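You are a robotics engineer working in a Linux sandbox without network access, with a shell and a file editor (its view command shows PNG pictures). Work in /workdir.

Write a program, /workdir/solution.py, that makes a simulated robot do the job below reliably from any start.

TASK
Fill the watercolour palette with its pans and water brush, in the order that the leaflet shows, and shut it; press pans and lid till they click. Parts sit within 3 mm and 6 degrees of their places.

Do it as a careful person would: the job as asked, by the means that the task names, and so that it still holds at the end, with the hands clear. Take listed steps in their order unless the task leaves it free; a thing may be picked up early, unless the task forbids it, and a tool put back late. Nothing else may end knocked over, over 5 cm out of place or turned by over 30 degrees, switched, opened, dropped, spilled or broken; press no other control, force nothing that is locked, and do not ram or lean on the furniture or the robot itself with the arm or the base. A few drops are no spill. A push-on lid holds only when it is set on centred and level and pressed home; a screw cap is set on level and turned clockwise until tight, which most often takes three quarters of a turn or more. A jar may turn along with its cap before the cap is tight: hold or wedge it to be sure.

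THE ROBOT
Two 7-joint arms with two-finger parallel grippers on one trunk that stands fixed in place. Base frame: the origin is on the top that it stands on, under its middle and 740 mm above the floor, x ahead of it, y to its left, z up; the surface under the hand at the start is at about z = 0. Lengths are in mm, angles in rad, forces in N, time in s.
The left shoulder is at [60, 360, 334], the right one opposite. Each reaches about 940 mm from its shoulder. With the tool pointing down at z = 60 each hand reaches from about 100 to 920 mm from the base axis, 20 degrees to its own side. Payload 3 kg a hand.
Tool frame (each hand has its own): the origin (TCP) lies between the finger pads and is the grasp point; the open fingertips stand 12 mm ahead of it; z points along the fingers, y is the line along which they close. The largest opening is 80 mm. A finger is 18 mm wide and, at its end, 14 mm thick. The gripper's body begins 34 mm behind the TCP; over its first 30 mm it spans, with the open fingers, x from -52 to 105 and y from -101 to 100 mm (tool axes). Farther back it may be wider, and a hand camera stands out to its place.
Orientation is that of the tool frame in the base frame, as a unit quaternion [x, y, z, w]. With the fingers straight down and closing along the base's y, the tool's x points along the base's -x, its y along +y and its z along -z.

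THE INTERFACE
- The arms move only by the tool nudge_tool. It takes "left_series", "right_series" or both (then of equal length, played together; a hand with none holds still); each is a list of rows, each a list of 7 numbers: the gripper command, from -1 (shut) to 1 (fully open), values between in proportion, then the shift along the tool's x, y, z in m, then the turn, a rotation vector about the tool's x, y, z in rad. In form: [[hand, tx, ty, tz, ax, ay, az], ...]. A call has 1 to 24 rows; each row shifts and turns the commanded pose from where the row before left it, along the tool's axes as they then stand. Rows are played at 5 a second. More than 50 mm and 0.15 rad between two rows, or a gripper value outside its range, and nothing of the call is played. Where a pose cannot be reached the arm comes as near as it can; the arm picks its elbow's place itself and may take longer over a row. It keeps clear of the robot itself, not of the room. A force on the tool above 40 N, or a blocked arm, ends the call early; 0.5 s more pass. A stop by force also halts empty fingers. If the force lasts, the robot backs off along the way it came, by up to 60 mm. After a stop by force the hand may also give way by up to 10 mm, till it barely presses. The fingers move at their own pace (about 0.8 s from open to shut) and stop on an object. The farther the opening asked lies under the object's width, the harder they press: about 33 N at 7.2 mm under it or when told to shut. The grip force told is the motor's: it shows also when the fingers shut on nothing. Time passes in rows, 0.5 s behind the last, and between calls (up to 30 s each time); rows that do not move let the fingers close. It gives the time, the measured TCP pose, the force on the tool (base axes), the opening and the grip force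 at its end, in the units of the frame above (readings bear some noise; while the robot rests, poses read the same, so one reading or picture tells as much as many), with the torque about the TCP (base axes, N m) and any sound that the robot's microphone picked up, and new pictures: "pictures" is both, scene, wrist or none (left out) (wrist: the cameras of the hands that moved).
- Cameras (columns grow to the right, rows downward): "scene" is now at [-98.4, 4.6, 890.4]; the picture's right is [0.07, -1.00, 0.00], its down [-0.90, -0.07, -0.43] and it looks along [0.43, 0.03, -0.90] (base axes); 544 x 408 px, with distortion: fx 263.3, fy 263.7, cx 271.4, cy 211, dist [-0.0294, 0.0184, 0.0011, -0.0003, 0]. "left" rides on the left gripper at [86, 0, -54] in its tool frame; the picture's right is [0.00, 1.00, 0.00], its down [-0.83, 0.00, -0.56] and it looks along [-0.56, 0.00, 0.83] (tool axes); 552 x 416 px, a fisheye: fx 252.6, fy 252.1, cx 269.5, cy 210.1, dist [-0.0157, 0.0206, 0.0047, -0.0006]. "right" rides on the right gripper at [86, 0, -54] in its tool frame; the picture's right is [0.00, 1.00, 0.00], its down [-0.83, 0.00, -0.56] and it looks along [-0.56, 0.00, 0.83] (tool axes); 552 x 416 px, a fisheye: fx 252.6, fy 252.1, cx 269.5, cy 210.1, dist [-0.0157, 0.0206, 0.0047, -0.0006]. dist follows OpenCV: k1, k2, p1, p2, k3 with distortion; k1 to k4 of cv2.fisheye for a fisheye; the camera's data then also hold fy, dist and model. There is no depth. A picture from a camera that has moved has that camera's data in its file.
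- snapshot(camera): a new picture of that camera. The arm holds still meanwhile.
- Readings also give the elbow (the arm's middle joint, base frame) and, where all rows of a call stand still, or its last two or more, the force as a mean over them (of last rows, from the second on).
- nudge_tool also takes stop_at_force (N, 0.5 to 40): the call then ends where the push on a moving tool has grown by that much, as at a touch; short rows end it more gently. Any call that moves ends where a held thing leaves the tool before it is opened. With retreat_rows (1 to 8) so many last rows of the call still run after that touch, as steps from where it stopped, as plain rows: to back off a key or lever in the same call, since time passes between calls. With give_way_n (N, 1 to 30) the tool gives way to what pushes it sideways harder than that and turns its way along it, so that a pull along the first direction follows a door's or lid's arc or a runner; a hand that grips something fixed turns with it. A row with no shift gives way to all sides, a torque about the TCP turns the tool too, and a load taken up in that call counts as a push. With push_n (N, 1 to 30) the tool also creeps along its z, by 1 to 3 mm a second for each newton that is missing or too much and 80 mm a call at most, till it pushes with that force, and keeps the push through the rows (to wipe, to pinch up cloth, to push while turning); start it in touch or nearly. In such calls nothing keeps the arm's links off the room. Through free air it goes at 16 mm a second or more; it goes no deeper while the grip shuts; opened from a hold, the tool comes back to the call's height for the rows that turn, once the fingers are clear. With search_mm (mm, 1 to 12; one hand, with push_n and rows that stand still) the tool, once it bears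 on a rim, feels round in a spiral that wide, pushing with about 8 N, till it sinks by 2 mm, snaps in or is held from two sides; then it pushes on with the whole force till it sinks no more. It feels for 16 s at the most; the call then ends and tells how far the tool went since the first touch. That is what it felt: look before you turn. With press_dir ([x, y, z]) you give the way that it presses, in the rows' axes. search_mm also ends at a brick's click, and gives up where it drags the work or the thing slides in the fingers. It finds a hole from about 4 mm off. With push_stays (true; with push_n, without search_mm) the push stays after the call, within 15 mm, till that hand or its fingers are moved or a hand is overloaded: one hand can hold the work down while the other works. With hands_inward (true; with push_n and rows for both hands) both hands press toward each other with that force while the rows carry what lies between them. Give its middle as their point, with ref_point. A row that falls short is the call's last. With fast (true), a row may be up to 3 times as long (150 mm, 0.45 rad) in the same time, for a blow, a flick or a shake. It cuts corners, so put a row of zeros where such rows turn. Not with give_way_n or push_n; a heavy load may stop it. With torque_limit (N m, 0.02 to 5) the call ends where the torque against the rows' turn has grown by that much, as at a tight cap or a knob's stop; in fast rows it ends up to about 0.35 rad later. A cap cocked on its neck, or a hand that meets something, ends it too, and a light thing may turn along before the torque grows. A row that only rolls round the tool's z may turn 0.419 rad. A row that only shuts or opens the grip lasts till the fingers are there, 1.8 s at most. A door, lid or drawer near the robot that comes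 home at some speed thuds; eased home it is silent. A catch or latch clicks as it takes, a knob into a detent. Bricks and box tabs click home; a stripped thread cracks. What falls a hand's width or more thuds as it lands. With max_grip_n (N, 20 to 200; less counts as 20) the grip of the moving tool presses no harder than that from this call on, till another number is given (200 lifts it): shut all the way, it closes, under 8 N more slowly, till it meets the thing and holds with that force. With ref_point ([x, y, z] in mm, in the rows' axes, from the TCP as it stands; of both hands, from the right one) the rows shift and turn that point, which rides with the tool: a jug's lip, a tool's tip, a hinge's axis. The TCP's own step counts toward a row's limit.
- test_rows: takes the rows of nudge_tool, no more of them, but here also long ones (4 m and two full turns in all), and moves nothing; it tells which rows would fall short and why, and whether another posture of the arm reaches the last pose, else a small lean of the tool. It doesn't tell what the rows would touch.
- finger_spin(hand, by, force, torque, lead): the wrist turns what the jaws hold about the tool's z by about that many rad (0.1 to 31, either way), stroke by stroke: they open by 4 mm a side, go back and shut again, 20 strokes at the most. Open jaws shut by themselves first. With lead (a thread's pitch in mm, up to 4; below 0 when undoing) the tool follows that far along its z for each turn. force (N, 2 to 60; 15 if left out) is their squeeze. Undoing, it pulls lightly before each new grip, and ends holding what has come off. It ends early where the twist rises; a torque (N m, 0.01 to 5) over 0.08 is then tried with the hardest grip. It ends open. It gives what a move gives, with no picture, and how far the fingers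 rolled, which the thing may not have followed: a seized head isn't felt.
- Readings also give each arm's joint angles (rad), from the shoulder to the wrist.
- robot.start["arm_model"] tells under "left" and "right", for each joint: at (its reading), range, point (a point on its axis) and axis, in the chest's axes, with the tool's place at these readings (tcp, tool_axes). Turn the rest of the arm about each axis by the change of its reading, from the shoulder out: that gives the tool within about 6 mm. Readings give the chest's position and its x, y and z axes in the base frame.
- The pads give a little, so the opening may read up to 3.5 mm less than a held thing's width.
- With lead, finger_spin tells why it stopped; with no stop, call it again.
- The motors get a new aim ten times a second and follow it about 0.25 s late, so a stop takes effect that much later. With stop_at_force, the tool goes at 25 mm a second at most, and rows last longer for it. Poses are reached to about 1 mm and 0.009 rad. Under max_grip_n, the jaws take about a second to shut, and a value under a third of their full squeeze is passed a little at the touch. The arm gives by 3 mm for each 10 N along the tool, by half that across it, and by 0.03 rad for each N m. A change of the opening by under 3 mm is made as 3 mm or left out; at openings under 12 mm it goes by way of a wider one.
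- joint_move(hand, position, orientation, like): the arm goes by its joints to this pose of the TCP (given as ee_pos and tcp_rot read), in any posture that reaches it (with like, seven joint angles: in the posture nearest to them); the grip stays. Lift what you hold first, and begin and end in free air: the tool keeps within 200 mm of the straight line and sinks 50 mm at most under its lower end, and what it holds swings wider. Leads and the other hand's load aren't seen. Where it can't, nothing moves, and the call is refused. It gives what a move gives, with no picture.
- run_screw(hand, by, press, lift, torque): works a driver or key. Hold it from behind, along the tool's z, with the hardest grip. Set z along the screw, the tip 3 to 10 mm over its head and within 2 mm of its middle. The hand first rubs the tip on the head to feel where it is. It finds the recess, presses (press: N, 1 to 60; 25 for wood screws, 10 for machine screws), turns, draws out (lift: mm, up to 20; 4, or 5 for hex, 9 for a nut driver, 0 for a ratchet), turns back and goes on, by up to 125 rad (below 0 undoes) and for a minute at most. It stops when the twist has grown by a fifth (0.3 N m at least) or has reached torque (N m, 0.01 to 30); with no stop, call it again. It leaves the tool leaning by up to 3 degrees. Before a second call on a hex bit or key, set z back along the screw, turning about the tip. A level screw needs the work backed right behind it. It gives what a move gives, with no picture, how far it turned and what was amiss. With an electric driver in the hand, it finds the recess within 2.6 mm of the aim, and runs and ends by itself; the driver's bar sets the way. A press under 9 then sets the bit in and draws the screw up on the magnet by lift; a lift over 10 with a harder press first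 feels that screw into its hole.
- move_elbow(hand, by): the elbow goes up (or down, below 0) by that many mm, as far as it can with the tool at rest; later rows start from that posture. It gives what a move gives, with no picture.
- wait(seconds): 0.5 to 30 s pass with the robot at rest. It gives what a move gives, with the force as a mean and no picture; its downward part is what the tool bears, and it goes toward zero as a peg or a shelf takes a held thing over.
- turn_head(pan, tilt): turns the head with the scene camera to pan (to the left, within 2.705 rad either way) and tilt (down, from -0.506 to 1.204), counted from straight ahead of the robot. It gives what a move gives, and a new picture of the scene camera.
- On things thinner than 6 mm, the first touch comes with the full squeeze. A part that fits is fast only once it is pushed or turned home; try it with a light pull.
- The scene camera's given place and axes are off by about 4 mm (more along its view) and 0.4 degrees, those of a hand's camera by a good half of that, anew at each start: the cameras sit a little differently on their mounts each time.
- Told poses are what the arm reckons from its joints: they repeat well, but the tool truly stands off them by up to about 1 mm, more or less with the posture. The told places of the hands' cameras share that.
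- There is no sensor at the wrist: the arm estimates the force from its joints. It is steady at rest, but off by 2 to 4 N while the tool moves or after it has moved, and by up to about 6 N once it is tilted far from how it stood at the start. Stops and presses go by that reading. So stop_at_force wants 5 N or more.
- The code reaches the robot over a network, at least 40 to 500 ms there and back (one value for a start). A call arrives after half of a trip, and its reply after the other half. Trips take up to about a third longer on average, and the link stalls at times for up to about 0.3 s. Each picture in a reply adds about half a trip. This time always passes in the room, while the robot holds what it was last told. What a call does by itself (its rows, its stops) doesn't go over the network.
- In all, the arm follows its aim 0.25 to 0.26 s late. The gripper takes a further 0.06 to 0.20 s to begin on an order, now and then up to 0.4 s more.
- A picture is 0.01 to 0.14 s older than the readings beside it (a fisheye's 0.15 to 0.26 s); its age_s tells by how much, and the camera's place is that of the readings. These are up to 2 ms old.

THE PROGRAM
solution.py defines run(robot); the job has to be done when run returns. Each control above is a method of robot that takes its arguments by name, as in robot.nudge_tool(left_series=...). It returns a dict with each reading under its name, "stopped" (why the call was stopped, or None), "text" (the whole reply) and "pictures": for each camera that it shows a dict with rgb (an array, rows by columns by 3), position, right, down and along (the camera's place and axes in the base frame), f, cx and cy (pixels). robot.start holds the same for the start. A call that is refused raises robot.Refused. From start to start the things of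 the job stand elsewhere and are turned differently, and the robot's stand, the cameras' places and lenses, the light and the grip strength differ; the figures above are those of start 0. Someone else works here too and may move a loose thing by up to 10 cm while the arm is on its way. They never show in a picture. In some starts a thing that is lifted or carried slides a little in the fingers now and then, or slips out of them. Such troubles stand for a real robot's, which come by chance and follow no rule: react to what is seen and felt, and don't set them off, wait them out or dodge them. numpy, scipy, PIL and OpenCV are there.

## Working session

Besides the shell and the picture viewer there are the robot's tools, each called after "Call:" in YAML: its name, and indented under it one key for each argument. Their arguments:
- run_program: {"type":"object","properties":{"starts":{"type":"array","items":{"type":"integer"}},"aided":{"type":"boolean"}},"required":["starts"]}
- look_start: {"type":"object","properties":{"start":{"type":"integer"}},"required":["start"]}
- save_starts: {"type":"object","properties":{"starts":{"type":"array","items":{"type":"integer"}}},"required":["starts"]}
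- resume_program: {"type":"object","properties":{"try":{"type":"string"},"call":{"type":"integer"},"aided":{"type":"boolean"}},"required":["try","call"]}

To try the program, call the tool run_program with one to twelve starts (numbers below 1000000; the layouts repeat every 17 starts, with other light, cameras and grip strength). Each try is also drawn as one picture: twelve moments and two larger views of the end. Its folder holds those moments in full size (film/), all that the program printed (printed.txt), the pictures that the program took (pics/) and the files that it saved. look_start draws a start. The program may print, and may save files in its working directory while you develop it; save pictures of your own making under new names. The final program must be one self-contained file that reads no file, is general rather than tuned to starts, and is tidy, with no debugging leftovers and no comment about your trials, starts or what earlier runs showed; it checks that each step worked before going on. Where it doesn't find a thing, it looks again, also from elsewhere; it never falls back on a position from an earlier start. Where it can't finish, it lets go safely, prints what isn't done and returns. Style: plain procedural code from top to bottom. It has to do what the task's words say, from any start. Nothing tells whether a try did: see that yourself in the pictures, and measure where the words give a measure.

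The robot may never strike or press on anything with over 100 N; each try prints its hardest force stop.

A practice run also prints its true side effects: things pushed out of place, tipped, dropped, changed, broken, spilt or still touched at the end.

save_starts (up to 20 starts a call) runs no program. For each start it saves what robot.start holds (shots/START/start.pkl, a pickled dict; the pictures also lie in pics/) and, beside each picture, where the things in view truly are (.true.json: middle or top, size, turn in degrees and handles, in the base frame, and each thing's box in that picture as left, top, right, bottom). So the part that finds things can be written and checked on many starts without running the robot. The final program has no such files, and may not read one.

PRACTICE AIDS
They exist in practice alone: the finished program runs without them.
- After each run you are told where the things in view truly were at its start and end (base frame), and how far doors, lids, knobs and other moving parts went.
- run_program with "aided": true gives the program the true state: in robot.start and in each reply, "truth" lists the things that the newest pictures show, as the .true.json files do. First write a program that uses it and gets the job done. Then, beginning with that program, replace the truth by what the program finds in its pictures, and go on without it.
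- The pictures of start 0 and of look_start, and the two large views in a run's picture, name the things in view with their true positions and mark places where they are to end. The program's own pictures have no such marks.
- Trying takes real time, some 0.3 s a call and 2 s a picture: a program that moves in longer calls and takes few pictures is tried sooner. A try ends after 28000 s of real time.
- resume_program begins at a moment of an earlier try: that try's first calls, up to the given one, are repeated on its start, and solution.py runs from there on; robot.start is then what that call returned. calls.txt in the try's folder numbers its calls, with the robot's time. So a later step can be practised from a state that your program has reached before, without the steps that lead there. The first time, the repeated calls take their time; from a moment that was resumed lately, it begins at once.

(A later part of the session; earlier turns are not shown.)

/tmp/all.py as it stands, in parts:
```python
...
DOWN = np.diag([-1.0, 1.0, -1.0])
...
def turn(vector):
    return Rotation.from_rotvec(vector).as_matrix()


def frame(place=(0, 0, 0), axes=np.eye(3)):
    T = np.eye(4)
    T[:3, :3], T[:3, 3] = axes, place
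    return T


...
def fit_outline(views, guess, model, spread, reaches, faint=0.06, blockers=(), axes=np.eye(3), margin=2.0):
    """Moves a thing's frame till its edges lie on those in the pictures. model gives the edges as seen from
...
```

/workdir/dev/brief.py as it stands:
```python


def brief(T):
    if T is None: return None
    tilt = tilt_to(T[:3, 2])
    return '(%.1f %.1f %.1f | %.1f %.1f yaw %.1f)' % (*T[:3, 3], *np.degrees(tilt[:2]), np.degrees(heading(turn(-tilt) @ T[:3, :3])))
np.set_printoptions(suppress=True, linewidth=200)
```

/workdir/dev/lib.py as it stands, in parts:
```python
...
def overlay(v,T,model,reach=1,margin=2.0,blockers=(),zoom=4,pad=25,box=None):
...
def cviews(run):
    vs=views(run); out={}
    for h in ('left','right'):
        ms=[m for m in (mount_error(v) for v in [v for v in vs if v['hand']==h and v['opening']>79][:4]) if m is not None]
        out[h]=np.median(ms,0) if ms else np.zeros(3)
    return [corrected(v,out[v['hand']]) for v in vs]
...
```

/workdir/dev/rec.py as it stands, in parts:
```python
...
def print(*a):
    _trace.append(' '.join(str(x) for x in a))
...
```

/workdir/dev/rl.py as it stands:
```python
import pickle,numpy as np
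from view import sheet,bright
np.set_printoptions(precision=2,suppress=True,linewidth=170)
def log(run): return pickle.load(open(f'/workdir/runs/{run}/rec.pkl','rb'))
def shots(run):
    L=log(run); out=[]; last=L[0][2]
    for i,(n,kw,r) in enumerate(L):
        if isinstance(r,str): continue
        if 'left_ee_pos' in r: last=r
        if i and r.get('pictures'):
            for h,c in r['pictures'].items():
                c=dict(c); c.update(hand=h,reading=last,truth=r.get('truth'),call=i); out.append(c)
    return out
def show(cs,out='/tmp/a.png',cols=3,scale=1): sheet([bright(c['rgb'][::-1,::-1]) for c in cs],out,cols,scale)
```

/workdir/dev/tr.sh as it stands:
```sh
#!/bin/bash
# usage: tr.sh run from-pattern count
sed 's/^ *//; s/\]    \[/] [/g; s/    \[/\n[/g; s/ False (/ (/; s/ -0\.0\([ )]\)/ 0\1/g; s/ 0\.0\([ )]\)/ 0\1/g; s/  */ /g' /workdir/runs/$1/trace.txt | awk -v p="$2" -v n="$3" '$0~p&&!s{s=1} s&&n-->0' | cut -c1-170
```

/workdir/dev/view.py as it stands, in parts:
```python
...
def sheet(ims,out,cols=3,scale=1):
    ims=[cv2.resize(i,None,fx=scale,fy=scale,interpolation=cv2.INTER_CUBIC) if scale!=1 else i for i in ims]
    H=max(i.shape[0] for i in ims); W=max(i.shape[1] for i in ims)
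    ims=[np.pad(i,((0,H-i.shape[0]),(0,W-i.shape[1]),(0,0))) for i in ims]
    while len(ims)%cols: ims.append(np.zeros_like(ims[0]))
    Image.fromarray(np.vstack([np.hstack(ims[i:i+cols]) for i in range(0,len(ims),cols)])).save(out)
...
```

View /workdir/runs/013_start3/film.png

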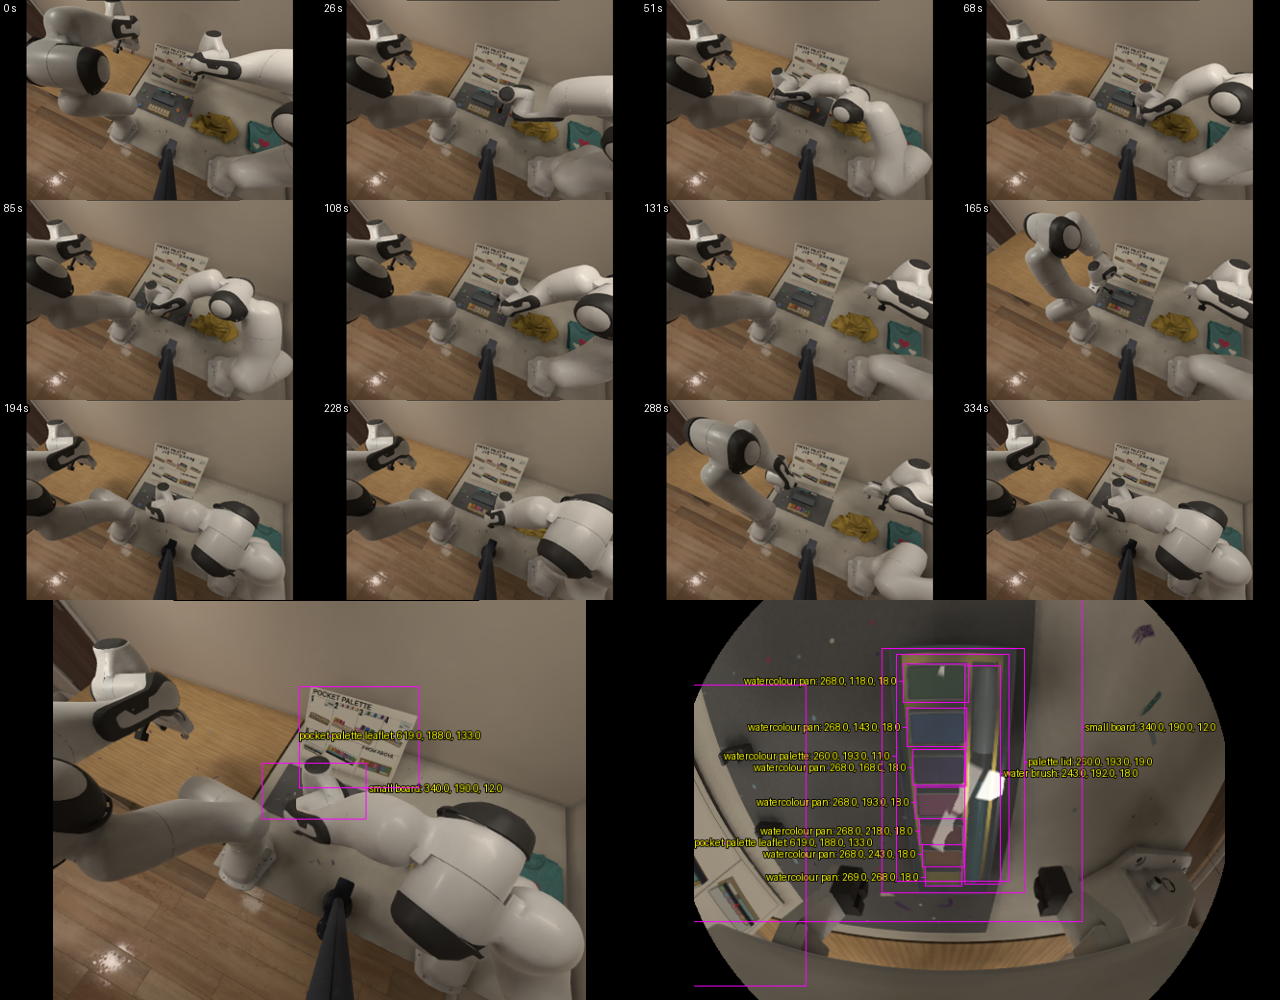

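Call:
run_program:
  starts: [1,2,4,5,6,7]
  aided: true

```text
start 1: the program ran to its end; ended at 552 s after 467 calls; force stops 0; side effects: none; picture: runs/014_start1/film.png
truly, at the start (base frame, mm): water brush middle [436.0, 240.0, 24.0], turned -180.0 degrees; watercolour pan middle [343.0, 71.0, 12.0], turned -151.0 degrees; watercolour pan middle [402.0, 483.0, 9.0], turned -64.0 degrees; watercolour pan middle [267.0, -1.0, 9.0], turned 176.0 degrees; watercolour pan middle [375.0, 426.0, 12.0], turned -139.0 degrees; watercolour pan middle [464.0, 386.0, 12.0], turned 164.0 degrees; watercolour pan middle [281.0, 434.0, 12.0], turned 51.0 degrees; watercolour pan middle [281.0, 371.0, 12.0], turned 175.0 degrees; palette lid middle [360.0, 240.0, 16.0], turned -90.0 degrees; pocket palette leaflet middle [613.0, 212.0, 133.0], turned -91.0 degrees; watercolour palette middle [260.0, 240.0, 11.0], turned -90.0 degrees; small board middle [340.0, 240.0, 12.0], turned -90.0 degrees
truly, at the end (base frame, mm): water brush middle [245.0, 242.0, 18.0], turned -180.0 degrees; watercolour pan middle [270.0, 314.0, 18.0], turned 90.0 degrees; watercolour pan middle [269.0, 289.0, 18.0], turned -91.0 degrees; watercolour pan middle [269.0, 264.0, 18.0], turned 90.0 degrees; watercolour pan middle [269.0, 239.0, 18.0], turned 89.0 degrees; watercolour pan middle [269.0, 214.0, 18.0], turned 89.0 degrees; watercolour pan middle [269.0, 189.0, 18.0], turned 89.0 degrees; watercolour pan middle [269.0, 164.0, 18.0], turned -90.0 degrees; palette lid middle [261.0, 239.0, 19.0], turned -90.0 degrees; watercolour palette middle [261.0, 239.0, 11.0], turned -90.0 degrees; small board middle [340.0, 241.0, 12.0], turned -90.0 degrees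; pocket palette leaflet middle [613.0, 212.0, 133.0], turned -91.0 degrees; yellow t-shirt middle [310.0, -198.0, 18.0], its own corners (two of the hem, then the upper outer ends) [[355.0, -134.0, 1.0], [324.0, -73.0, 2.0], [250.0, -144.0, 44.0], [391.0, -128.0, 16.0]], the middle of its top edge [319.0, -283.0, 34.0], 29% lying open
lid: lid does not show where it was gripped; looking again
lid: lid does not show where it was gripped; looking again
lid: lid does not show where it was gripped; looking again
lid: lid does not show where it was gripped; looking again
The palette is filled and shut.

start 2: the program ran to its end; ended at 424 s after 410 calls; force stops 0; side effects: none; picture: runs/014_start2/film.png
truly, at the start (base frame, mm): water brush middle [436.0, 190.0, 24.0], turned -180.0 degrees; watercolour pan middle [363.0, -20.0, 12.0], turned -12.0 degrees; watercolour pan middle [199.0, 312.0, 10.0], turned -175.0 degrees; watercolour pan middle [374.0, 69.0, 12.0], turned 95.0 degrees; watercolour pan middle [475.0, 310.0, 10.0], turned 37.0 degrees; watercolour pan middle [206.0, -16.0, 10.0], turned 66.0 degrees; watercolour pan middle [399.0, 322.0, 12.0], turned -20.0 degrees; watercolour pan middle [244.0, 47.0, 12.0], turned -19.0 degrees; palette lid middle [360.0, 190.0, 16.0], turned -90.0 degrees; pocket palette leaflet middle [612.0, 202.0, 133.0], turned -90.0 degrees; small board middle [340.0, 190.0, 12.0], turned -90.0 degrees; watercolour palette middle [260.0, 190.0, 11.0], turned -90.0 degrees
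truly, at the end (base frame, mm): water brush middle [244.0, 192.0, 18.0], turned 180.0 degrees; watercolour pan middle [269.0, 266.0, 18.0], turned 91.0 degrees; watercolour pan middle [269.0, 241.0, 18.0], turned -90.0 degrees; watercolour pan middle [269.0, 216.0, 18.0], turned 90.0 degrees; watercolour pan middle [269.0, 191.0, 18.0], turned 90.0 degrees; watercolour pan middle [269.0, 166.0, 18.0], turned 90.0 degrees; watercolour pan middle [269.0, 141.0, 18.0], turned 90.0 degrees; watercolour pan middle [269.0, 116.0, 18.0], turned 90.0 degrees; palette lid middle [261.0, 191.0, 19.0], turned -90.0 degrees; watercolour palette middle [261.0, 191.0, 11.0], turned -90.0 degrees; small board middle [340.0, 190.0, 12.0], turned -90.0 degrees; pocket palette leaflet middle [612.0, 202.0, 133.0], turned -90.0 degrees; yellow t-shirt middle [310.0, -248.0, 18.0], its own corners (two of the hem, then the upper outer ends) [[355.0, -184.0, 1.0], [324.0, -123.0, 2.0], [250.0, -194.0, 44.0], [391.0, -178.0, 16.0]], the middle of its top edge [319.0, -333.0, 34.0], 29% lying open
The palette is filled and shut.

start 4: the program ran to its end; ended at 407 s after 392 calls; force stops 1, the hardest at 40 N; side effects: none; picture: runs/014_start4/film.png
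truly, at the start (base frame, mm): water brush middle [436.0, 190.0, 24.0], turned -180.0 degrees; watercolour pan middle [412.0, -50.0, 10.0], turned 28.0 degrees; watercolour pan middle [261.0, 56.0, 12.0], turned 62.0 degrees; watercolour pan middle [420.0, 32.0, 12.0], turned 114.0 degrees; watercolour pan middle [398.0, 360.0, 12.0], turned 168.0 degrees; watercolour pan middle [226.0, -1.0, 12.0], turned -1.0 degrees; watercolour pan middle [404.0, 419.0, 12.0], turned 57.0 degrees; watercolour pan middle [476.0, 98.0, 10.0], turned 125.0 degrees; palette lid middle [360.0, 190.0, 16.0], turned -90.0 degrees; pocket palette leaflet middle [612.0, 109.0, 133.0], turned -92.0 degrees; small board middle [340.0, 190.0, 12.0], turned -90.0 degrees
truly, at the end (base frame, mm): water brush middle [245.0, 191.0, 18.0], turned -180.0 degrees; watercolour pan middle [268.0, 266.0, 18.0], turned -90.0 degrees; watercolour pan middle [268.0, 241.0, 18.0], turned 90.0 degrees; watercolour pan middle [268.0, 216.0, 18.0], turned 90.0 degrees; watercolour pan middle [268.0, 191.0, 18.0], turned -90.0 degrees; watercolour pan middle [269.0, 166.0, 18.0], turned 90.0 degrees; watercolour pan middle [269.0, 141.0, 19.0], turned 90.0 degrees; watercolour pan middle [269.0, 116.0, 18.0], turned 90.0 degrees; palette lid middle [360.0, 191.0, 16.0], turned -90.0 degrees; small board middle [340.0, 190.0, 12.0], turned -90.0 degrees; watercolour palette middle [260.0, 191.0, 11.0], turned -90.0 degrees; pocket palette leaflet middle [612.0, 109.0, 133.0], turned -92.0 degrees; yellow t-shirt middle [310.0, -248.0, 18.0], its own corners (two of the hem, then the upper outer ends) [[355.0, -184.0, 1.0], [324.0, -123.0, 2.0], [250.0, -194.0, 44.0], [391.0, -178.0, 16.0]], the middle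 of its top edge [319.0, -333.0, 34.0], 29% lying open
pan 1: the arm fell short; looking again
lid: lid does not show where it was gripped; looking again
Stopped: stopped in row 4 (right hand): the force on the tool passed its limit at 40 N (the readings are from after the stop); the commanded pose is now the measured one
Not done: lid

start 5: the program ran to its end; ended at 821 s after 635 calls; force stops 7, the hardest at 50 N; side effects: none; picture: runs/014_start5/film.png
truly, at the start (base frame, mm): water brush middle [436.0, 390.0, 24.0], turned -180.0 degrees; watercolour pan middle [206.0, 193.0, 10.0], turned 67.0 degrees; watercolour pan middle [203.0, 552.0, 9.0], turned 22.0 degrees; watercolour pan middle [287.0, 213.0, 12.0], turned 153.0 degrees; watercolour pan middle [449.0, 511.0, 12.0], turned 148.0 degrees; watercolour pan middle [439.0, 212.0, 12.0], turned 83.0 degrees; watercolour pan middle [462.0, 572.0, 12.0], turned -15.0 degrees; watercolour pan middle [415.0, 562.0, 12.0], turned -131.0 degrees; palette lid middle [360.0, 390.0, 16.0], turned -90.0 degrees; small board middle [340.0, 390.0, 12.0], turned -90.0 degrees; watercolour palette middle [260.0, 390.0, 11.0], turned -90.0 degrees; pocket palette leaflet middle [600.0, 311.0, 133.0], turned -93.0 degrees; yellow t-shirt middle [310.0, -48.0, 18.0], its own corners (two of the hem, then the upper outer ends) [[355.0, 16.0, 1.0], [324.0, 77.0, 2.0], [250.0, 6.0, 44.0], [391.0, 22.0, 16.0]], the middle of its top edge [319.0, -133.0, 34.0], 29% lying open
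truly, at the end (base frame, mm): water brush middle [436.0, 390.0, 24.0], turned -180.0 degrees; watercolour pan middle [268.0, 463.0, 18.0], turned -90.0 degrees; watercolour pan middle [192.0, 570.0, 6.0], turned -143.0 degrees; watercolour pan middle [287.0, 213.0, 12.0], turned 153.0 degrees; watercolour pan middle [449.0, 511.0, 12.0], turned 148.0 degrees; watercolour pan middle [439.0, 212.0, 12.0], turned 83.0 degrees; watercolour pan middle [462.0, 572.0, 12.0], turned -15.0 degrees; watercolour pan middle [415.0, 562.0, 12.0], turned -131.0 degrees; palette lid middle [360.0, 390.0, 16.0], turned -90.0 degrees; pocket palette leaflet middle [600.0, 311.0, 133.0], turned -93.0 degrees; yellow t-shirt middle [310.0, -48.0, 18.0], its own corners (two of the hem, then the upper outer ends) [[355.0, 16.0, 1.0], [324.0, 77.0, 2.0], [250.0, 6.0, 44.0], [391.0, 22.0, 16.0]], the middle of its top edge [319.0, -133.0, 34.0], 29% lying open; small board middle [340.0, 390.0, 12.0], turned -90.0 degrees; folded teal t-shirt middle [350.0, -383.0, 31.0], turned -89.0 degrees; folded teal t-shirt middle [358.0, -378.0, 10.0], turned -91.0 degrees; watercolour palette middle [260.0, 388.0, 11.0], turned -90.0 degrees
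pan 1: stopped in row 1 (left hand): the force on the tool passed its limit at 48 N (the readings are from after the stop); the commanded pose is now the measured one; looking again
pan 1: stopped in row 1 (left hand): the force on the tool passed its limit at 50 N (the readings are from after the stop); the commanded pose is now the measured one; looking again
pan 2: stopped in row 2 (left hand): the held thing left the tool; the commanded pose is now the measured one; looking again
Stopped: pan 2 could not be brought home
Not done: pan 2, pan 3, pan 4, pan 5, pan 6, pan 7, brush, lid

start 6: the program ran to its end; ended at 649 s after 482 calls; force stops 0; side effects: none; picture: runs/014_start6/film.png
truly, at the start (base frame, mm): water brush middle [436.0, 190.0, 24.0], turned -180.0 degrees; watercolour pan middle [223.0, 53.0, 12.0], turned -100.0 degrees; watercolour pan middle [457.0, 374.0, 12.0], turned -65.0 degrees; watercolour pan middle [298.0, -49.0, 9.0], turned -102.0 degrees; watercolour pan middle [294.0, 404.0, 12.0], turned 100.0 degrees; watercolour pan middle [389.0, 339.0, 12.0], turned 156.0 degrees; watercolour pan middle [454.0, 316.0, 12.0], turned -127.0 degrees; watercolour pan middle [199.0, 376.0, 10.0], turned 174.0 degrees; palette lid middle [360.0, 190.0, 16.0], turned -90.0 degrees; pocket palette leaflet middle [610.0, 152.0, 133.0], turned -86.0 degrees; small board middle [340.0, 190.0, 12.0], turned -90.0 degrees; watercolour palette middle [260.0, 190.0, 11.0], turned -90.0 degrees
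truly, at the end (base frame, mm): water brush middle [436.0, 191.0, 24.0], turned 180.0 degrees; watercolour pan middle [268.0, 268.0, 18.0], turned -90.0 degrees; watercolour pan middle [268.0, 243.0, 18.0], turned -90.0 degrees; watercolour pan middle [269.0, 218.0, 18.0], turned -90.0 degrees; watercolour pan middle [269.0, 193.0, 18.0], turned 90.0 degrees; watercolour pan middle [269.0, 168.0, 18.0], turned 90.0 degrees; watercolour pan middle [269.0, 143.0, 18.0], turned -90.0 degrees; watercolour pan middle [199.0, 376.0, 10.0], turned 174.0 degrees; palette lid middle [360.0, 191.0, 16.0], turned -90.0 degrees; watercolour palette middle [261.0, 193.0, 11.0], turned -90.0 degrees; small board middle [340.0, 191.0, 12.0], turned -90.0 degrees; yellow t-shirt middle [310.0, -248.0, 18.0], its own corners (two of the hem, then the upper outer ends) [[355.0, -184.0, 1.0], [324.0, -124.0, 2.0], [248.0, -193.0, 42.0], [391.0, -178.0, 16.0]], the middle of its top edge [318.0, -333.0, 34.0], 29% lying open; pocket palette leaflet middle [610.0, 152.0, 133.0], turned -86.0 degrees
Stopped: pan 7 could not be brought home
Not done: pan 7, brush, lid

start 7: the program ran to its end; ended at 575 s after 457 calls; force stops 0; side effects: none; picture: runs/014_start7/film.png
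truly, at the start (base frame, mm): water brush middle [436.0, 290.0, 24.0], turned -180.0 degrees; watercolour pan middle [420.0, 135.0, 12.0], turned 166.0 degrees; watercolour pan middle [326.0, 479.0, 12.0], turned -156.0 degrees; watercolour pan middle [454.0, 53.0, 10.0], turned -24.0 degrees; watercolour pan middle [208.0, 433.0, 10.0], turned -176.0 degrees; watercolour pan middle [224.0, 113.0, 12.0], turned -61.0 degrees; watercolour pan middle [358.0, 531.0, 10.0], turned 170.0 degrees; watercolour pan middle [347.0, 116.0, 12.0], turned -38.0 degrees; palette lid middle [360.0, 290.0, 16.0], turned -90.0 degrees; pocket palette leaflet middle [612.0, 232.0, 133.0], turned -87.0 degrees; yellow t-shirt middle [310.0, -148.0, 18.0], its own corners (two of the hem, then the upper outer ends) [[355.0, -84.0, 1.0], [324.0, -23.0, 2.0], [250.0, -94.0, 44.0], [391.0, -78.0, 16.0]], the middle of its top edge [319.0, -233.0, 34.0], 29% lying open; small board middle [340.0, 290.0, 12.0], turned -90.0 degrees; watercolour palette middle [260.0, 290.0, 11.0], turned -90.0 degrees
truly, at the end (base frame, mm): water brush middle [243.0, 291.0, 18.0], turned 180.0 degrees; watercolour pan middle [268.0, 366.0, 18.0], turned 90.0 degrees; watercolour pan middle [268.0, 341.0, 18.0], turned -90.0 degrees; watercolour pan middle [268.0, 316.0, 18.0], turned -90.0 degrees; watercolour pan middle [268.0, 291.0, 18.0], turned 90.0 degrees; watercolour pan middle [268.0, 266.0, 18.0], turned -90.0 degrees; watercolour pan middle [268.0, 241.0, 18.0], turned 90.0 degrees; watercolour pan middle [268.0, 216.0, 18.0], turned -90.0 degrees; palette lid middle [260.0, 291.0, 19.0], turned -90.0 degrees; watercolour palette middle [260.0, 291.0, 11.0], turned -90.0 degrees;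 small board middle [340.0, 291.0, 12.0], turned -90.0 degrees; pocket palette leaflet middle [612.0, 232.0, 133.0], turned -87.0 degrees; yellow t-shirt middle [310.0, -148.0, 18.0], its own corners (two of the hem, then the upper outer ends) [[355.0, -84.0, 1.0], [324.0, -23.0, 2.0], [250.0, -94.0, 44.0], [391.0, -78.0, 16.0]], the middle of its top edge [319.0, -233.0, 34.0], 29% lying open
pan 3: stopped in row 6 (right hand): the held thing left the tool; the commanded pose is now the measured one; looking again
brush: there is no way to take brush; looking again
brush: there is no way to take brush; looking again
The palette is filled and shut.
```

```bash
cd /workdir/dev; ./tr.sh 014_start1 'DONE brush' 200 | grep -v 'refit palette\|refit brush\|^press' | head -48; echo ======; ./tr.sh 014_start4 'DONE brush' 30; ./tr.sh 014_start4 'plan pan 1' 8
```

```text
DONE brush 383.6
[pic 68 call 312] refit lid 0.88 (359.3 239.8 14.9 | 0.1 -0.3 yaw -0.5)
[pic 69 call 314] refit lid 0.67 (359.3 239.9 14.8 | 0 -0.3 yaw -0.5)
held lid 59.4 (-0.4 0 10.9 | 0 -179.6 yaw -90.0)
[pic 70 call 318] grip lid 0.43 64 (0.0 0 0 | -0.2 0 yaw 0.3)
lid: lid does not show where it was gripped; looking again
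down lid 9 [359.27 239.42 26.27 0.01 -0. 1.56] [pic 71 call 325] refit lid 0.67 (359.4 239.2 15.1 | 0 0 yaw -0.2)
refit lid 0 True (358.6 239.4 15.8 | 0.2 -2.0 yaw -0.1)
[pic 76 call 342] refit lid 0.84 (359.3 239.1 15.3 | 0 -2.0 yaw -0.2)
[pic 77 call 344] refit lid 0.64 (359.2 238.9 14.9 | 0 -1.9 yaw -0.2)
held lid 59.4 (-0.6 0 10.1 | 0 -180.0 yaw -90.0)
[pic 78 call 348] grip lid 0.48 70 (-0.2 -0.1 -0.1 | -0.1 0 yaw -0.1)
lid: lid does not show where it was gripped; looking again
down lid 9 [358.88 238.33 25.58 -0. -0.03 1.57] [pic 79 call 355] refit lid 0.72 (359.4 238.4 15.3 | 0 0 yaw -0.2)
refit lid 0 True (359.5 238.8 15.5 | 0.5 -1.5 yaw 0)
[pic 84 call 372] refit lid 0.86 (359.6 238.5 15.2 | 0.2 -1.5 yaw -0.2)
[pic 85 call 374] refit lid 0.69 (359.5 238.4 15.0 | 0 -1.4 yaw -0.2)
held lid 59.4 (0.1 0 10.8 | 0 -179.6 yaw -90.0)
[pic 86 call 378] grip lid 0.46 69 (-0.3 0.4 0.1 | -0.3 0 yaw 0.4)
lid: lid does not show where it was gripped; looking again
down lid 9 [359.25 238.39 26.24 0.01 -0.02 1.57] [pic 87 call 385] refit lid 0.79 (359.4 238.0 16.1 | 0 0.0 yaw 0.2)
refit lid 0 True (358.8 238.3 15.7 | 0.5 -1.6 yaw 0.7)
[pic 92 call 402] refit lid 0.85 (358.7 238.0 15.2 | 0.2 -1.6 yaw 0.3)
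[pic 93 call 404] refit lid 0.68 (358.7 237.9 15.0 | 0.1 -1.6 yaw 0.3)
held lid 59.4 (-0.4 0 10.6 | 0.1 180.0 yaw -90.0)
[pic 94 call 408] grip lid 0.49 75 (-0.3 0 0 | -0.3 0 yaw 0.4)
lid: lid does not show where it was gripped; looking again
down lid 9 [358.38 237.55 26.02 0. -0.03 1.58] [pic 95 call 415] refit lid 0.79 (358.4 236.9 15.3 | -0.1 0 yaw 0.6)
refit lid 0 True (357.7 237.1 16.0 | 0 -0.1 yaw 0.9)
[pic 100 call 432] refit lid 0.9 (358.2 236.6 15.3 | -0.1 -0.1 yaw 0.7)
[pic 101 call 434] refit lid 0.75 (358.2 236.5 15.1 | -0.1 0 yaw 0.6)
held lid 59.4 (-1.0 0 10.7 | 0 -179.7 yaw -90.0)
[pic 102 call 438] grip lid 0.59 88 (0.1 -0.7 0 | -0.3 0 yaw 0.2)
[pic 103 call 441] grip lid 0.87 128 (-0.1 0 0.3 | 0.3 0 yaw 0.1)
[pic 104 call 443] grip lid 0.78 114 (-0.1 0 0.0 | 0.1 0 yaw 0.1)
sink (0, 0, 0) [-0.259 0.342 6.377 -0.005 -0. -0.002] [-0.9, -0.9, 8.7] sink (0, 1, 0) [-0.471 0.142 5.478 -0.009 0.001 0.001] [-0.4, 3.2, 5.2] press [260.5, 239.6, 33.2]
[pic 105 call 460] refit lid 0.54 (261.3 239.8 20.4 | -0.2 0 yaw -0.1)
sits lid (0.8 1.2 1.3 | -0.1 0 yaw 0.6)
fingertips -0.015937484846467953
DONE lid 550.9
The palette is filled and shut.
======
DONE brush 392.7
plan lid R 0.08 [358.51 189.88 25.71 0. -0.04 1.57] 80 [260.81 189.35 27.77 -0. 0. 1.57] [pic 80 call 378] refit palette 0.84 (260.4 189.9 9.9 | 0 0.0 yaw 0.1)
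[pic 81 call 381] refit lid 0.88 (359.7 189.6 14.4 | 0.1 -2.2 yaw -0.2)
[pic 82 call 383] refit lid 0.69 (359.7 190.1 14.6 | 0 -2.1 yaw -0.2)
held lid 59.7 (-0.5 0 10.4 | 0 -179.8 yaw -90.0)
[pic 83 call 387] grip lid 0.23 40 (-0.1 1.2 -0.1 | 0.1 0 yaw -0.2)
lid: lid does not show where it was gripped; looking again
down lid 9 [359.28 189.51 25.49 0. -0.04 1.57]
Stopped: stopped in row 4 (right hand): the force on the tool passed its limit at 40 N (the readings are from after the stop); the commanded pose is now the measured one
Not done: lid
plan pan 1 R 2.17 [411.86 -53.02 17.56 0.1 -0.01 2.09] 34 None
[pic 6 call 23] refit pan 1 0.92 (411.8 -50.6 9.9 | 12.9 1.6 yaw 119.0)
[pic 7 call 25] refit pan 1 0.92 (411.7 -50.6 9.7 | 13.2 1.5 yaw 118.9)
held pan 1 18.4 (-2.3 0 8.5 | -0.7 170.1 yaw 0.5)
down pan 1 -0.62 [265.24 350.78 21.84 0. -0.17 3.14] [pic 8 call 34] refit pan 1 1.0 (266.1 349.6 12.0 | 0 0 yaw -180.0)
plan pan 1 R 0.04 [266.1 349.56 23.03 0. -0. 1.57] 45 [267.19 265.43 28.07 0.01 0. 1.57] [pic 9 call 39] refit pan 1 1.0 (264.8 349.9 12.1 | 0 0.0 yaw -180.0)
[pic 10 call 41] refit pan 1 0.75 (264.8 352.7 12.1 | 0 0 yaw 179.9)
pan 1: the arm fell short; looking again
```

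```bash
cd /workdir/dev; cat > t7.py <<'E'
from lib import *
ims=[]
for run,ii in (('014_start1',(70,102,103)),('014_start4',(83,)),('013_start0',(64,66))):
    vs=cviews(run)
    for i in ii:
        v=vs[i]; T=v['tool']@frame((0,0,10.6),DOWN@turn([0,0,np.pi/2]))
        T=fit_outline([v],T,lid_edges,[0.3, 6, 0.6, 0.01, 0.004, 0.02],(3,2,1,1),0.025,axes=T[:3,:3],margin=0.0)[0]
        ims.append(overlay(v,T,lid_edges,reach=1,margin=0.0,zoom=2,box=(560,640)))
        print([ (t['centre'],t['tilt']) for t in v['truth'] if 'lid' in t['name']],[ (t['centre'],t['tilt']) for t in vs[2]['truth'] if 'lid' in t['name']])
sheet(ims,'/tmp/a.png',3)
L=log('014_start4')
for i in range(385,len(L)):
    n,kw,r=L[i]
    if n=='nudge_tool': print(i,len(kw['right_series']),(np.array(kw['right_series'])[:,1:4].sum(0)*1000).round(1),r['right_ee_pos'],r['right_force'],r['stopped'])
for i in (40,42): print(L[i][1],L[i][2]['text'][-900:])
E
python t7.py
```

```text
[([360.0, 241.0, 49.0], 0)] [([360.0, 240.0, 16.0], 0)]
[([359.0, 237.0, 49.0], 0)] [([360.0, 240.0, 16.0], 0)]
[([262.0, 239.0, 50.0], 0)] [([360.0, 240.0, 16.0], 0)]
[([360.0, 191.0, 16.0], 0)] [([360.0, 190.0, 16.0], 0)]
[([360.0, 140.0, 51.0], 0)] [([360.0, 140.0, 16.0], 0)]
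[([261.0, 142.0, 41.0], 2)] [([360.0, 140.0, 16.0], 0)]
385 1 [ 0.  0. -0.] [359.5, 189.3, 25.3] [1.2, 0.0, 1.7] None
386 2 [  0.   -1.2 -35.4] [359.1, 188.9, 60.9] [1.5, -0.9, 1.4] None
388 1 [ 0.  -0.3 -8. ] [359.1, 189.2, 63.4] [1.8, 0.0, -0.9] stopped in row 1 (right hand): the held thing left the tool; the commanded pose is now the measured one
390 4 [ 0.2  0.3 28.1] [359.6, 188.4, 37.9] [2.4, 2.4, 2.8] stopped in row 4 (right hand): the force on the tool passed its limit at 40 N (the readings are from after the stop); the commanded pose is now the measured one
391 1 [  0.   -0.5 -14.4] [359.7, 189.0, 51.5] [2.1, -2.0, -2.9] None
392 1 [  0.1  -1.5 -41.4] [359.8, 188.6, 92.9] [1.1, 0.0, 0.1] None
{'right_series': [[0.125, -0.000293457894954372, 0.0014662345694698047, 0.038514350416899684, -7.360242755293994e-05, -3.8269732458438536e-05, -0.001941569647905214]]} t: 53.5
left_ee_pos: [250.2, 719.7, 279.9]
left_tcp_rot: [-0.001, 1.0, 0.002, 0.002]
left_force: [0.0, 1.2, 0.4]
left_torque: [-0.24, 0.05, -0.03]
left_gripper_width: 79.9
left_grasp_force: 0.1
left_joint angles: [-0.136, -0.59, -0.918, 2.571, -0.543, 1.023, -0.66]
left_elbow: [-81.9, 407.2, 624.1]
right_ee_pos: [265.8, 349.3, 49.9]
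right_tcp_rot: [-0.707, 0.708, 0.0, 0.0]
right_force: [2.0, -0.4, 1.1]
right_torque: [0.0, 0.25, 0.01]
right_gripper_width: 45.4
right_grasp_force: 0.1
right_joint angles: [0.541, 1.724, 1.576, 1.239, -1.717, 1.525, 0.215]
right_elbow: [284.9, -127.9, 286.2]
right joints allow a turn about the tool's z of: [1.222, -3.84]
chest position: [-0.0, 0.0, 334.0]
chest axes: [[1.0, 0.0, 0.0], [0.0, 1.0, 0.0], [0.0, 0.0, 1.0]]
head pan, tilt: [0.347, 1.084]
{'right_series': [[0.125, -0.002868070519810658, 0.0008251930495079591, 0.026220340608898572, -4.4516914478946625e-06, 0.0005178074213978916, 0.00030784245356226854]], 'stop_at_force': 12} 719.8, 279.8]
left_tcp_rot: [-0.001, 1.0, 0.002, 0.002]
left_force: [-0.1, 1.4, 0.5]
left_torque: [-0.25, 0.05, -0.03]
left_gripper_width: 79.9
left_grasp_force: 0.0
left_joint angles: [-0.136, -0.59, -0.918, 2.571, -0.543, 1.023, -0.66]
left_elbow: [-82.0, 406.9, 625.0]
right_ee_pos: [265.3, 349.6, 49.4]
right_tcp_rot: [0.707, -0.707, 0.0, 0.0]
right_force: [2.3, 0.1, 0.9]
right_torque: [-0.1, 0.26, -0.06]
right_gripper_width: 45.4
right_grasp_force: 0.1
right_joint angles: [0.543, 1.724, 1.576, 1.237, -1.717, 1.524, 0.213]
right_elbow: [284.9, -127.9, 286.2]
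right hand out of reach, approached as far as the arm can: row 1 (row 1: the arm would meet the robot's body; short by 26.0 mm and 0.0 rad)
right joints allow a turn about the tool's z of: [1.222, -3.84]
chest position: [-0.0, 0.0, 334.0]
chest axes: [[1.0, 0.0, 0.0], [0.0, 1.0, 0.0], [0.0, 0.0, 1.0]]
head pan, tilt: [0.347, 1.084]
```

View /tmp/a.png

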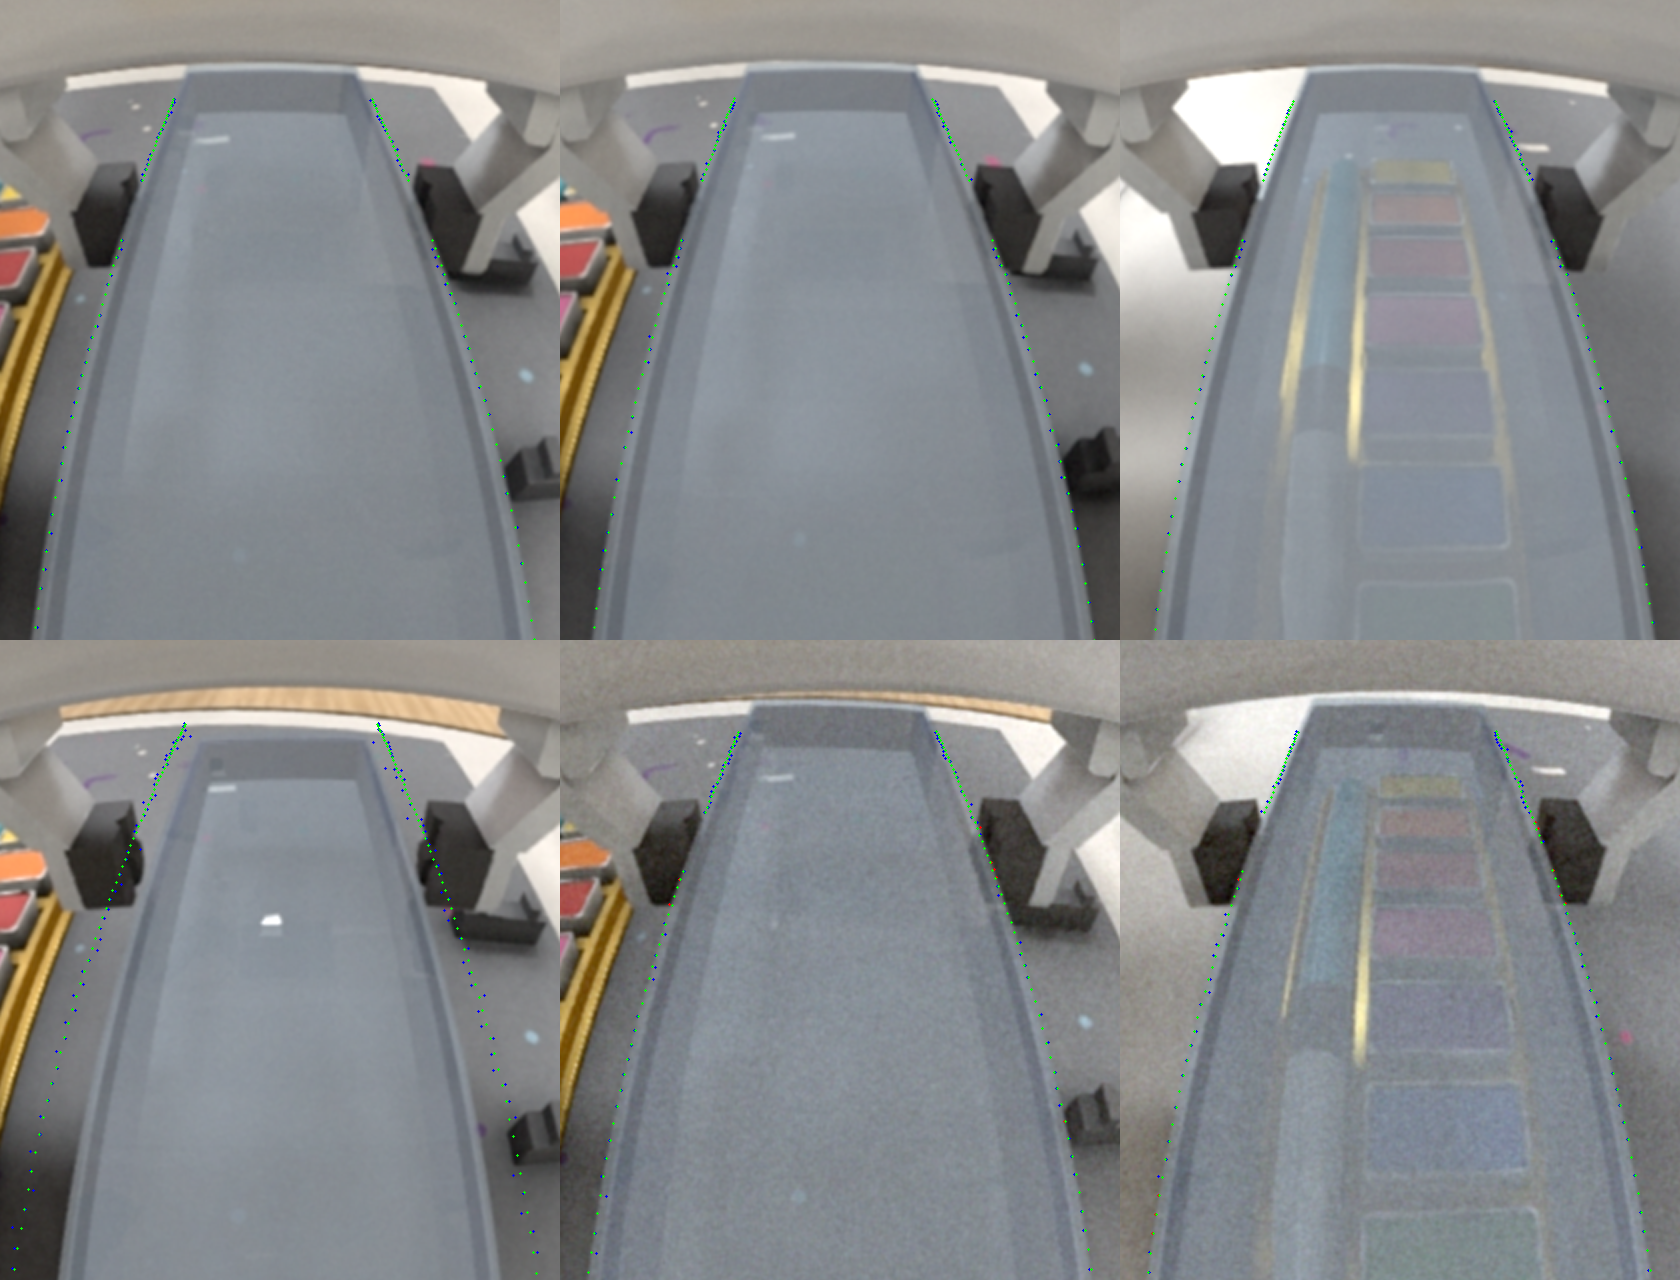

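```bash
cd /workdir/dev; ./tr.sh 014_start5 'leaflet' 400 | grep -v 'refit palette\|refit brush\|refit lid\|refit pan [3-7]\|^press\|False None\|0 None\|lookout\|^\[pic [0-9]* call [0-9]*\] *$' | cut -c1-210| head -70
```

```text
leaflet 5 (491.5 200.0 0 | -2.9 -59.0 yaw -2.8) [ 50. 24. 1. -29. -94. -145. 120.] True
refit pan 1 0 True (203.8 194.4 9.5 | 4.9 -17.7 yaw 157.8)
refit pan 2 0 True (200.9 551.7 11.0 | 11.0 -32.6 yaw -68.0)
plan pan 1 R 2.48 [200.08 193.36 21.22 0.15 -0.15 -0.37] 34 None
[pic 7 call 28] refit pan 1 0.92 (203.7 193.9 9.8 | -1.3 -12.8 yaw 156.1)
[pic 8 call 30] refit pan 1 0.88 (204.4 194.6 10.0 | 2.4 -15.7 yaw 157.3)
held pan 1 18.1 (-1.6 0 9.0 | 2.5 169.9 yaw 178.2)
down pan 1 0.7 [362.41 231.15 22.18 -0. 0.17 0. ] [pic 9 call 39] refit pan 1 0.43 True (360.3 229.9 11.9 | 0 0.0 yaw 0.5)
mount left [-0.03106217 -1.50177466 -1.83963596] 0 0
plan pan 1 N 0.92 [360.3 229.92 22.9 0. 0. 1.58] 45 [264.49 465.47 30.31 0. -0. 1.57] [pic 11 call 51] refit pan 1 1.0 (362.5 232.5 12.0 | 0 0.0 yaw 0.6)
[pic 12 call 53] refit pan 1 0.88 (362.6 232.8 12.1 | 0 0.0 yaw 0.6)
held pan 1 29.2 (-0.7 0 11.3 | 0 -179.9 yaw -90.0)
[pic 13 call 57] grip pan 1 0.8 32 (0.0 0.9 0 | 0.2 0 yaw 0)
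[pic 14 call 60] grip pan 1 0.92 37 (0.0 -0.1 0 | 0.1 0 yaw 0)
[pic 15 call 62] grip pan 1 0.88 35 (0.0 0 0.0 | 0.2 0 yaw 0)
grip pan 1 1.0 40 (0.0 -0.8 1.1 | 0.1 0 yaw 0)
grip pan 1 0.88 35 (0.0 -0.3 0.7 | -0.1 0 yaw 0)
pan 1: pan 1 did not sink into its place; looking again
down pan 1 0.27 [281.42 550.46 22.48 0. -0. 1.57] [pic 18 call 80] refit pan 1 1.0 (280.4 549.7 12.0 | 0 -0.0 yaw 0.7)
refit pan 1 0 True (279.1 550.8 12.0 | 0 0 yaw -0.3)
refit pan 2 0.95 (197.3 555.4 6.0 | 0 0.0 yaw -67.2)
plan pan 1 N 0.93 [279.12 550.77 23. -0. 0. 4.71] 45 [264.44 465.97 29.95 0.01 0. 1.57] [pic 22 call 105] refit pan 1 1.0 (281.6 549.9 12.0 | 0 -0.0 yaw 0)
[pic 23 call 107] refit pan 1 0.97 (281.7 549.5 12.1 | 0 -0.0 yaw 0)
held pan 1 29.2 (0.4 0 11.4 | 0 179.9 yaw 90.0)
[pic 24 call 111] grip pan 1 1.0 40 (-0.0 -0.8 0 | 0.1 0 yaw 0)
[pic 25 call 115] grip pan 1 0.98 39 (0.0 -0.3 0 | -0.1 0 yaw 0)
[pic 26 call 117] grip pan 1 0.85 34 (0.0 0.1 0 | -0.1 0 yaw 0)
sink (0, 0, 0) [-0.373 0.278 0.118 0.008 0.003 0.003] [-1.2, 0.4, -0.1] press [267.8, 464.9, 28.8] [1.5, 4.6, -4.4] True
pan 1: stopped in row 1 (left hand): the force on the tool passed its limit at 40 N (the readings are from after the stop); the commanded pose is now the measured one; lo
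down pan 1 0.25 [281.46 550.35 24.42 0. -0. 1.57] [pic 27 call 130] refit pan 1 1.0 (280.9 549.2 12.0 | 0 0 yaw 179.0)
refit pan 1 0 True (279.3 549.7 12.0 | 0 0 yaw 1.3)
refit pan 2 0.91 (197.6 554.2 6.0 | 0 0 yaw -67.3)
plan pan 1 N 1.42 [279.32 549.67 23.02 -0. 0. 4.74] 45 [264.37 465.08 30.41 0. 0. 1.58] [pic 31 call 155] refit pan 1 1.0 (281.1 549.3 12.0 | 0 0 yaw 0.1)
[pic 32 call 157] refit pan 1 0.9 (281.7 548.9 12.1 | 0 -0.0 yaw -1.0)
held pan 1 29.2 (-0.3 0 10.9 | 0 -179.8 yaw 90.0)
[pic 33 call 161] grip pan 1 1.0 40 (0.0 -1.2 0 | 0 -0.0 yaw 0)
pan 1: stopped in row 20 (left hand): the held thing left the tool; the commanded pose is now the measured one; looking again
refit pan 1 0 True (262.0 507.5 12.0 | 0 0 yaw 25.0)
refit pan 2 0.89 (197.5 554.7 6.0 | 0 0 yaw -67.7)
plan pan 1 N 3.79 [261.96 507.48 24.41 0.16 0.07 2.01] 39 None
[pic 37 call 187] refit pan 1 0.98 (264.1 507.6 12.0 | 0 0.0 yaw 24.7)
[pic 38 call 189] refit pan 1 0.9 (264.4 508.2 12.1 | 0 -0.0 yaw 25.0)
held pan 1 29.2 (2.2 0 12.8 | 0 -169.6 yaw -90.0)
down pan 1 0.37 [281.46 550.86 26.01 0.17 0. 1.58] [pic 39 call 198] refit pan 1 1.0 (281.1 549.7 12.0 | 0 0 yaw 0.6)
plan pan 1 N 0.53 [281.13 549.73 22.98 -0. 0. 4.72] 45 [264.21 465.37 29.84 0.01 0. 1.58] [pic 40 call 204] refit pan 1 1.0 (280.5 549.7 12.0 | 0 0 yaw 0.7)
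[pic 41 call 206] refit pan 1 0.92 (280.8 549.4 12.1 | 0 -0.0 yaw 1.4)
held pan 1 29.2 (-0.4 0 11.2 | 0 179.9 yaw 90.0)
[pic 42 call 210] grip pan 1 1.0 40 (-0.0 -0.8 0 | 0.1 0 yaw 0)
[pic 43 call 214] grip pan 1 0.9 36 (0.0 -0.1 0 | -0.1 0 yaw 0)
[pic 44 call 216] grip pan 1 0.88 35 (0.0 -0.1 0 | -0.2 0 yaw 0)
sink (0, 0, 0) [ 0.509 -0.493 1.923 -0.001 -0.001 0.006] [-2.1, -1.5, 0.4] press [267.5, 462.1, 28.8] [-1.4, -2.3, -0.4] False
pan 1: stopped in row 1 (left hand): the force on the tool passed its limit at 40 N (the readings are from after the stop); the commanded pose is now the measured one; lo
down pan 1 0.26 [281.46 549.45 24.22 0. -0. 1.57] [pic 45 call 229] refit pan 1 0.27 True (280.7 546.8 12.0 | 0 -0.0 yaw 1.7)
refit pan 1 0 True (279.4 547.0 12.0 | 0 0 yaw 2.8)
refit pan 2 0.89 (197.5 554.9 6.0 | 0 0 yaw -68.0)
plan pan 1 N 0.92 [279.37 546.98 23.02 -0. 0. 1.62] 45 [263.94 465.06 30.15 0. 0. 1.58] [pic 49 call 253] refit pan 1 1.0 (281.5 546.8 12.0 | 0 0.0 yaw 2.2)
[pic 50 call 255] refit pan 1 0.9 (282.7 546.9 12.0 | 0 0.0 yaw 1.9)
held pan 1 29.2 (1.0 0 10.3 | 0 -179.7 yaw -90.0)
[pic 51 call 259] grip pan 1 0.92 37 (0.0 0.6 0 | 0.1 0 yaw 0)
[pic 52 call 262] grip pan 1 0.9 36 (0.0 0 0.0 | 0.1 0 yaw 0)
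[pic 53 call 264] grip pan 1 0.88 35 (0.0 0.1 0 | 0.1 0 yaw 0)
sink (0, 0, 0) [ 0.148 -0.711 2.11 -0.003 0.003 -0.003] [0.6, -0.4, 8.7] press [267.6, 463.8, 30.1] [0.9, -1.1, 20.1] False
pan 1: stopped in row 1 (left hand): the force on the tool passed its limit at 40 N (the readings are from after the stop); the commanded pose is now the measured one; lo
down pan 1 0.25 [281.46 551.21 23.32 0. -0. 1.57] [pic 54 call 278] refit pan 1 0.94 (281.3 548.2 12.0 | 0 -0.0 yaw 0.2)
refit pan 1 0 True (279.6 548.8 12.0 | 0 0 yaw 0.6)
refit pan 2 0.89 (197.7 554.3 6.0 | 0 0 yaw -68.0)
plan pan 1 N 1.43 [279.59 548.83 23. -0. 0. 4.72] 45 [263.76 465.11 29.98 0. 0. 1.58] [pic 58 call 303] refit pan 1 0 True (360.7 559.5 11.9 | 0 0 yaw -179.7)
plan pan 1 N 2.37 [360.67 559.51 19.95 0. -0. 3.15] 34 None
[pic 59 call 307] refit pan 1 1.0 (360.5 559.6 12.0 | 0 0 yaw -179.4)
[pic 60 call 309] refit pan 1 0.93 (360.2 559.9 12.0 | 0 0.0 yaw -179.6)
```

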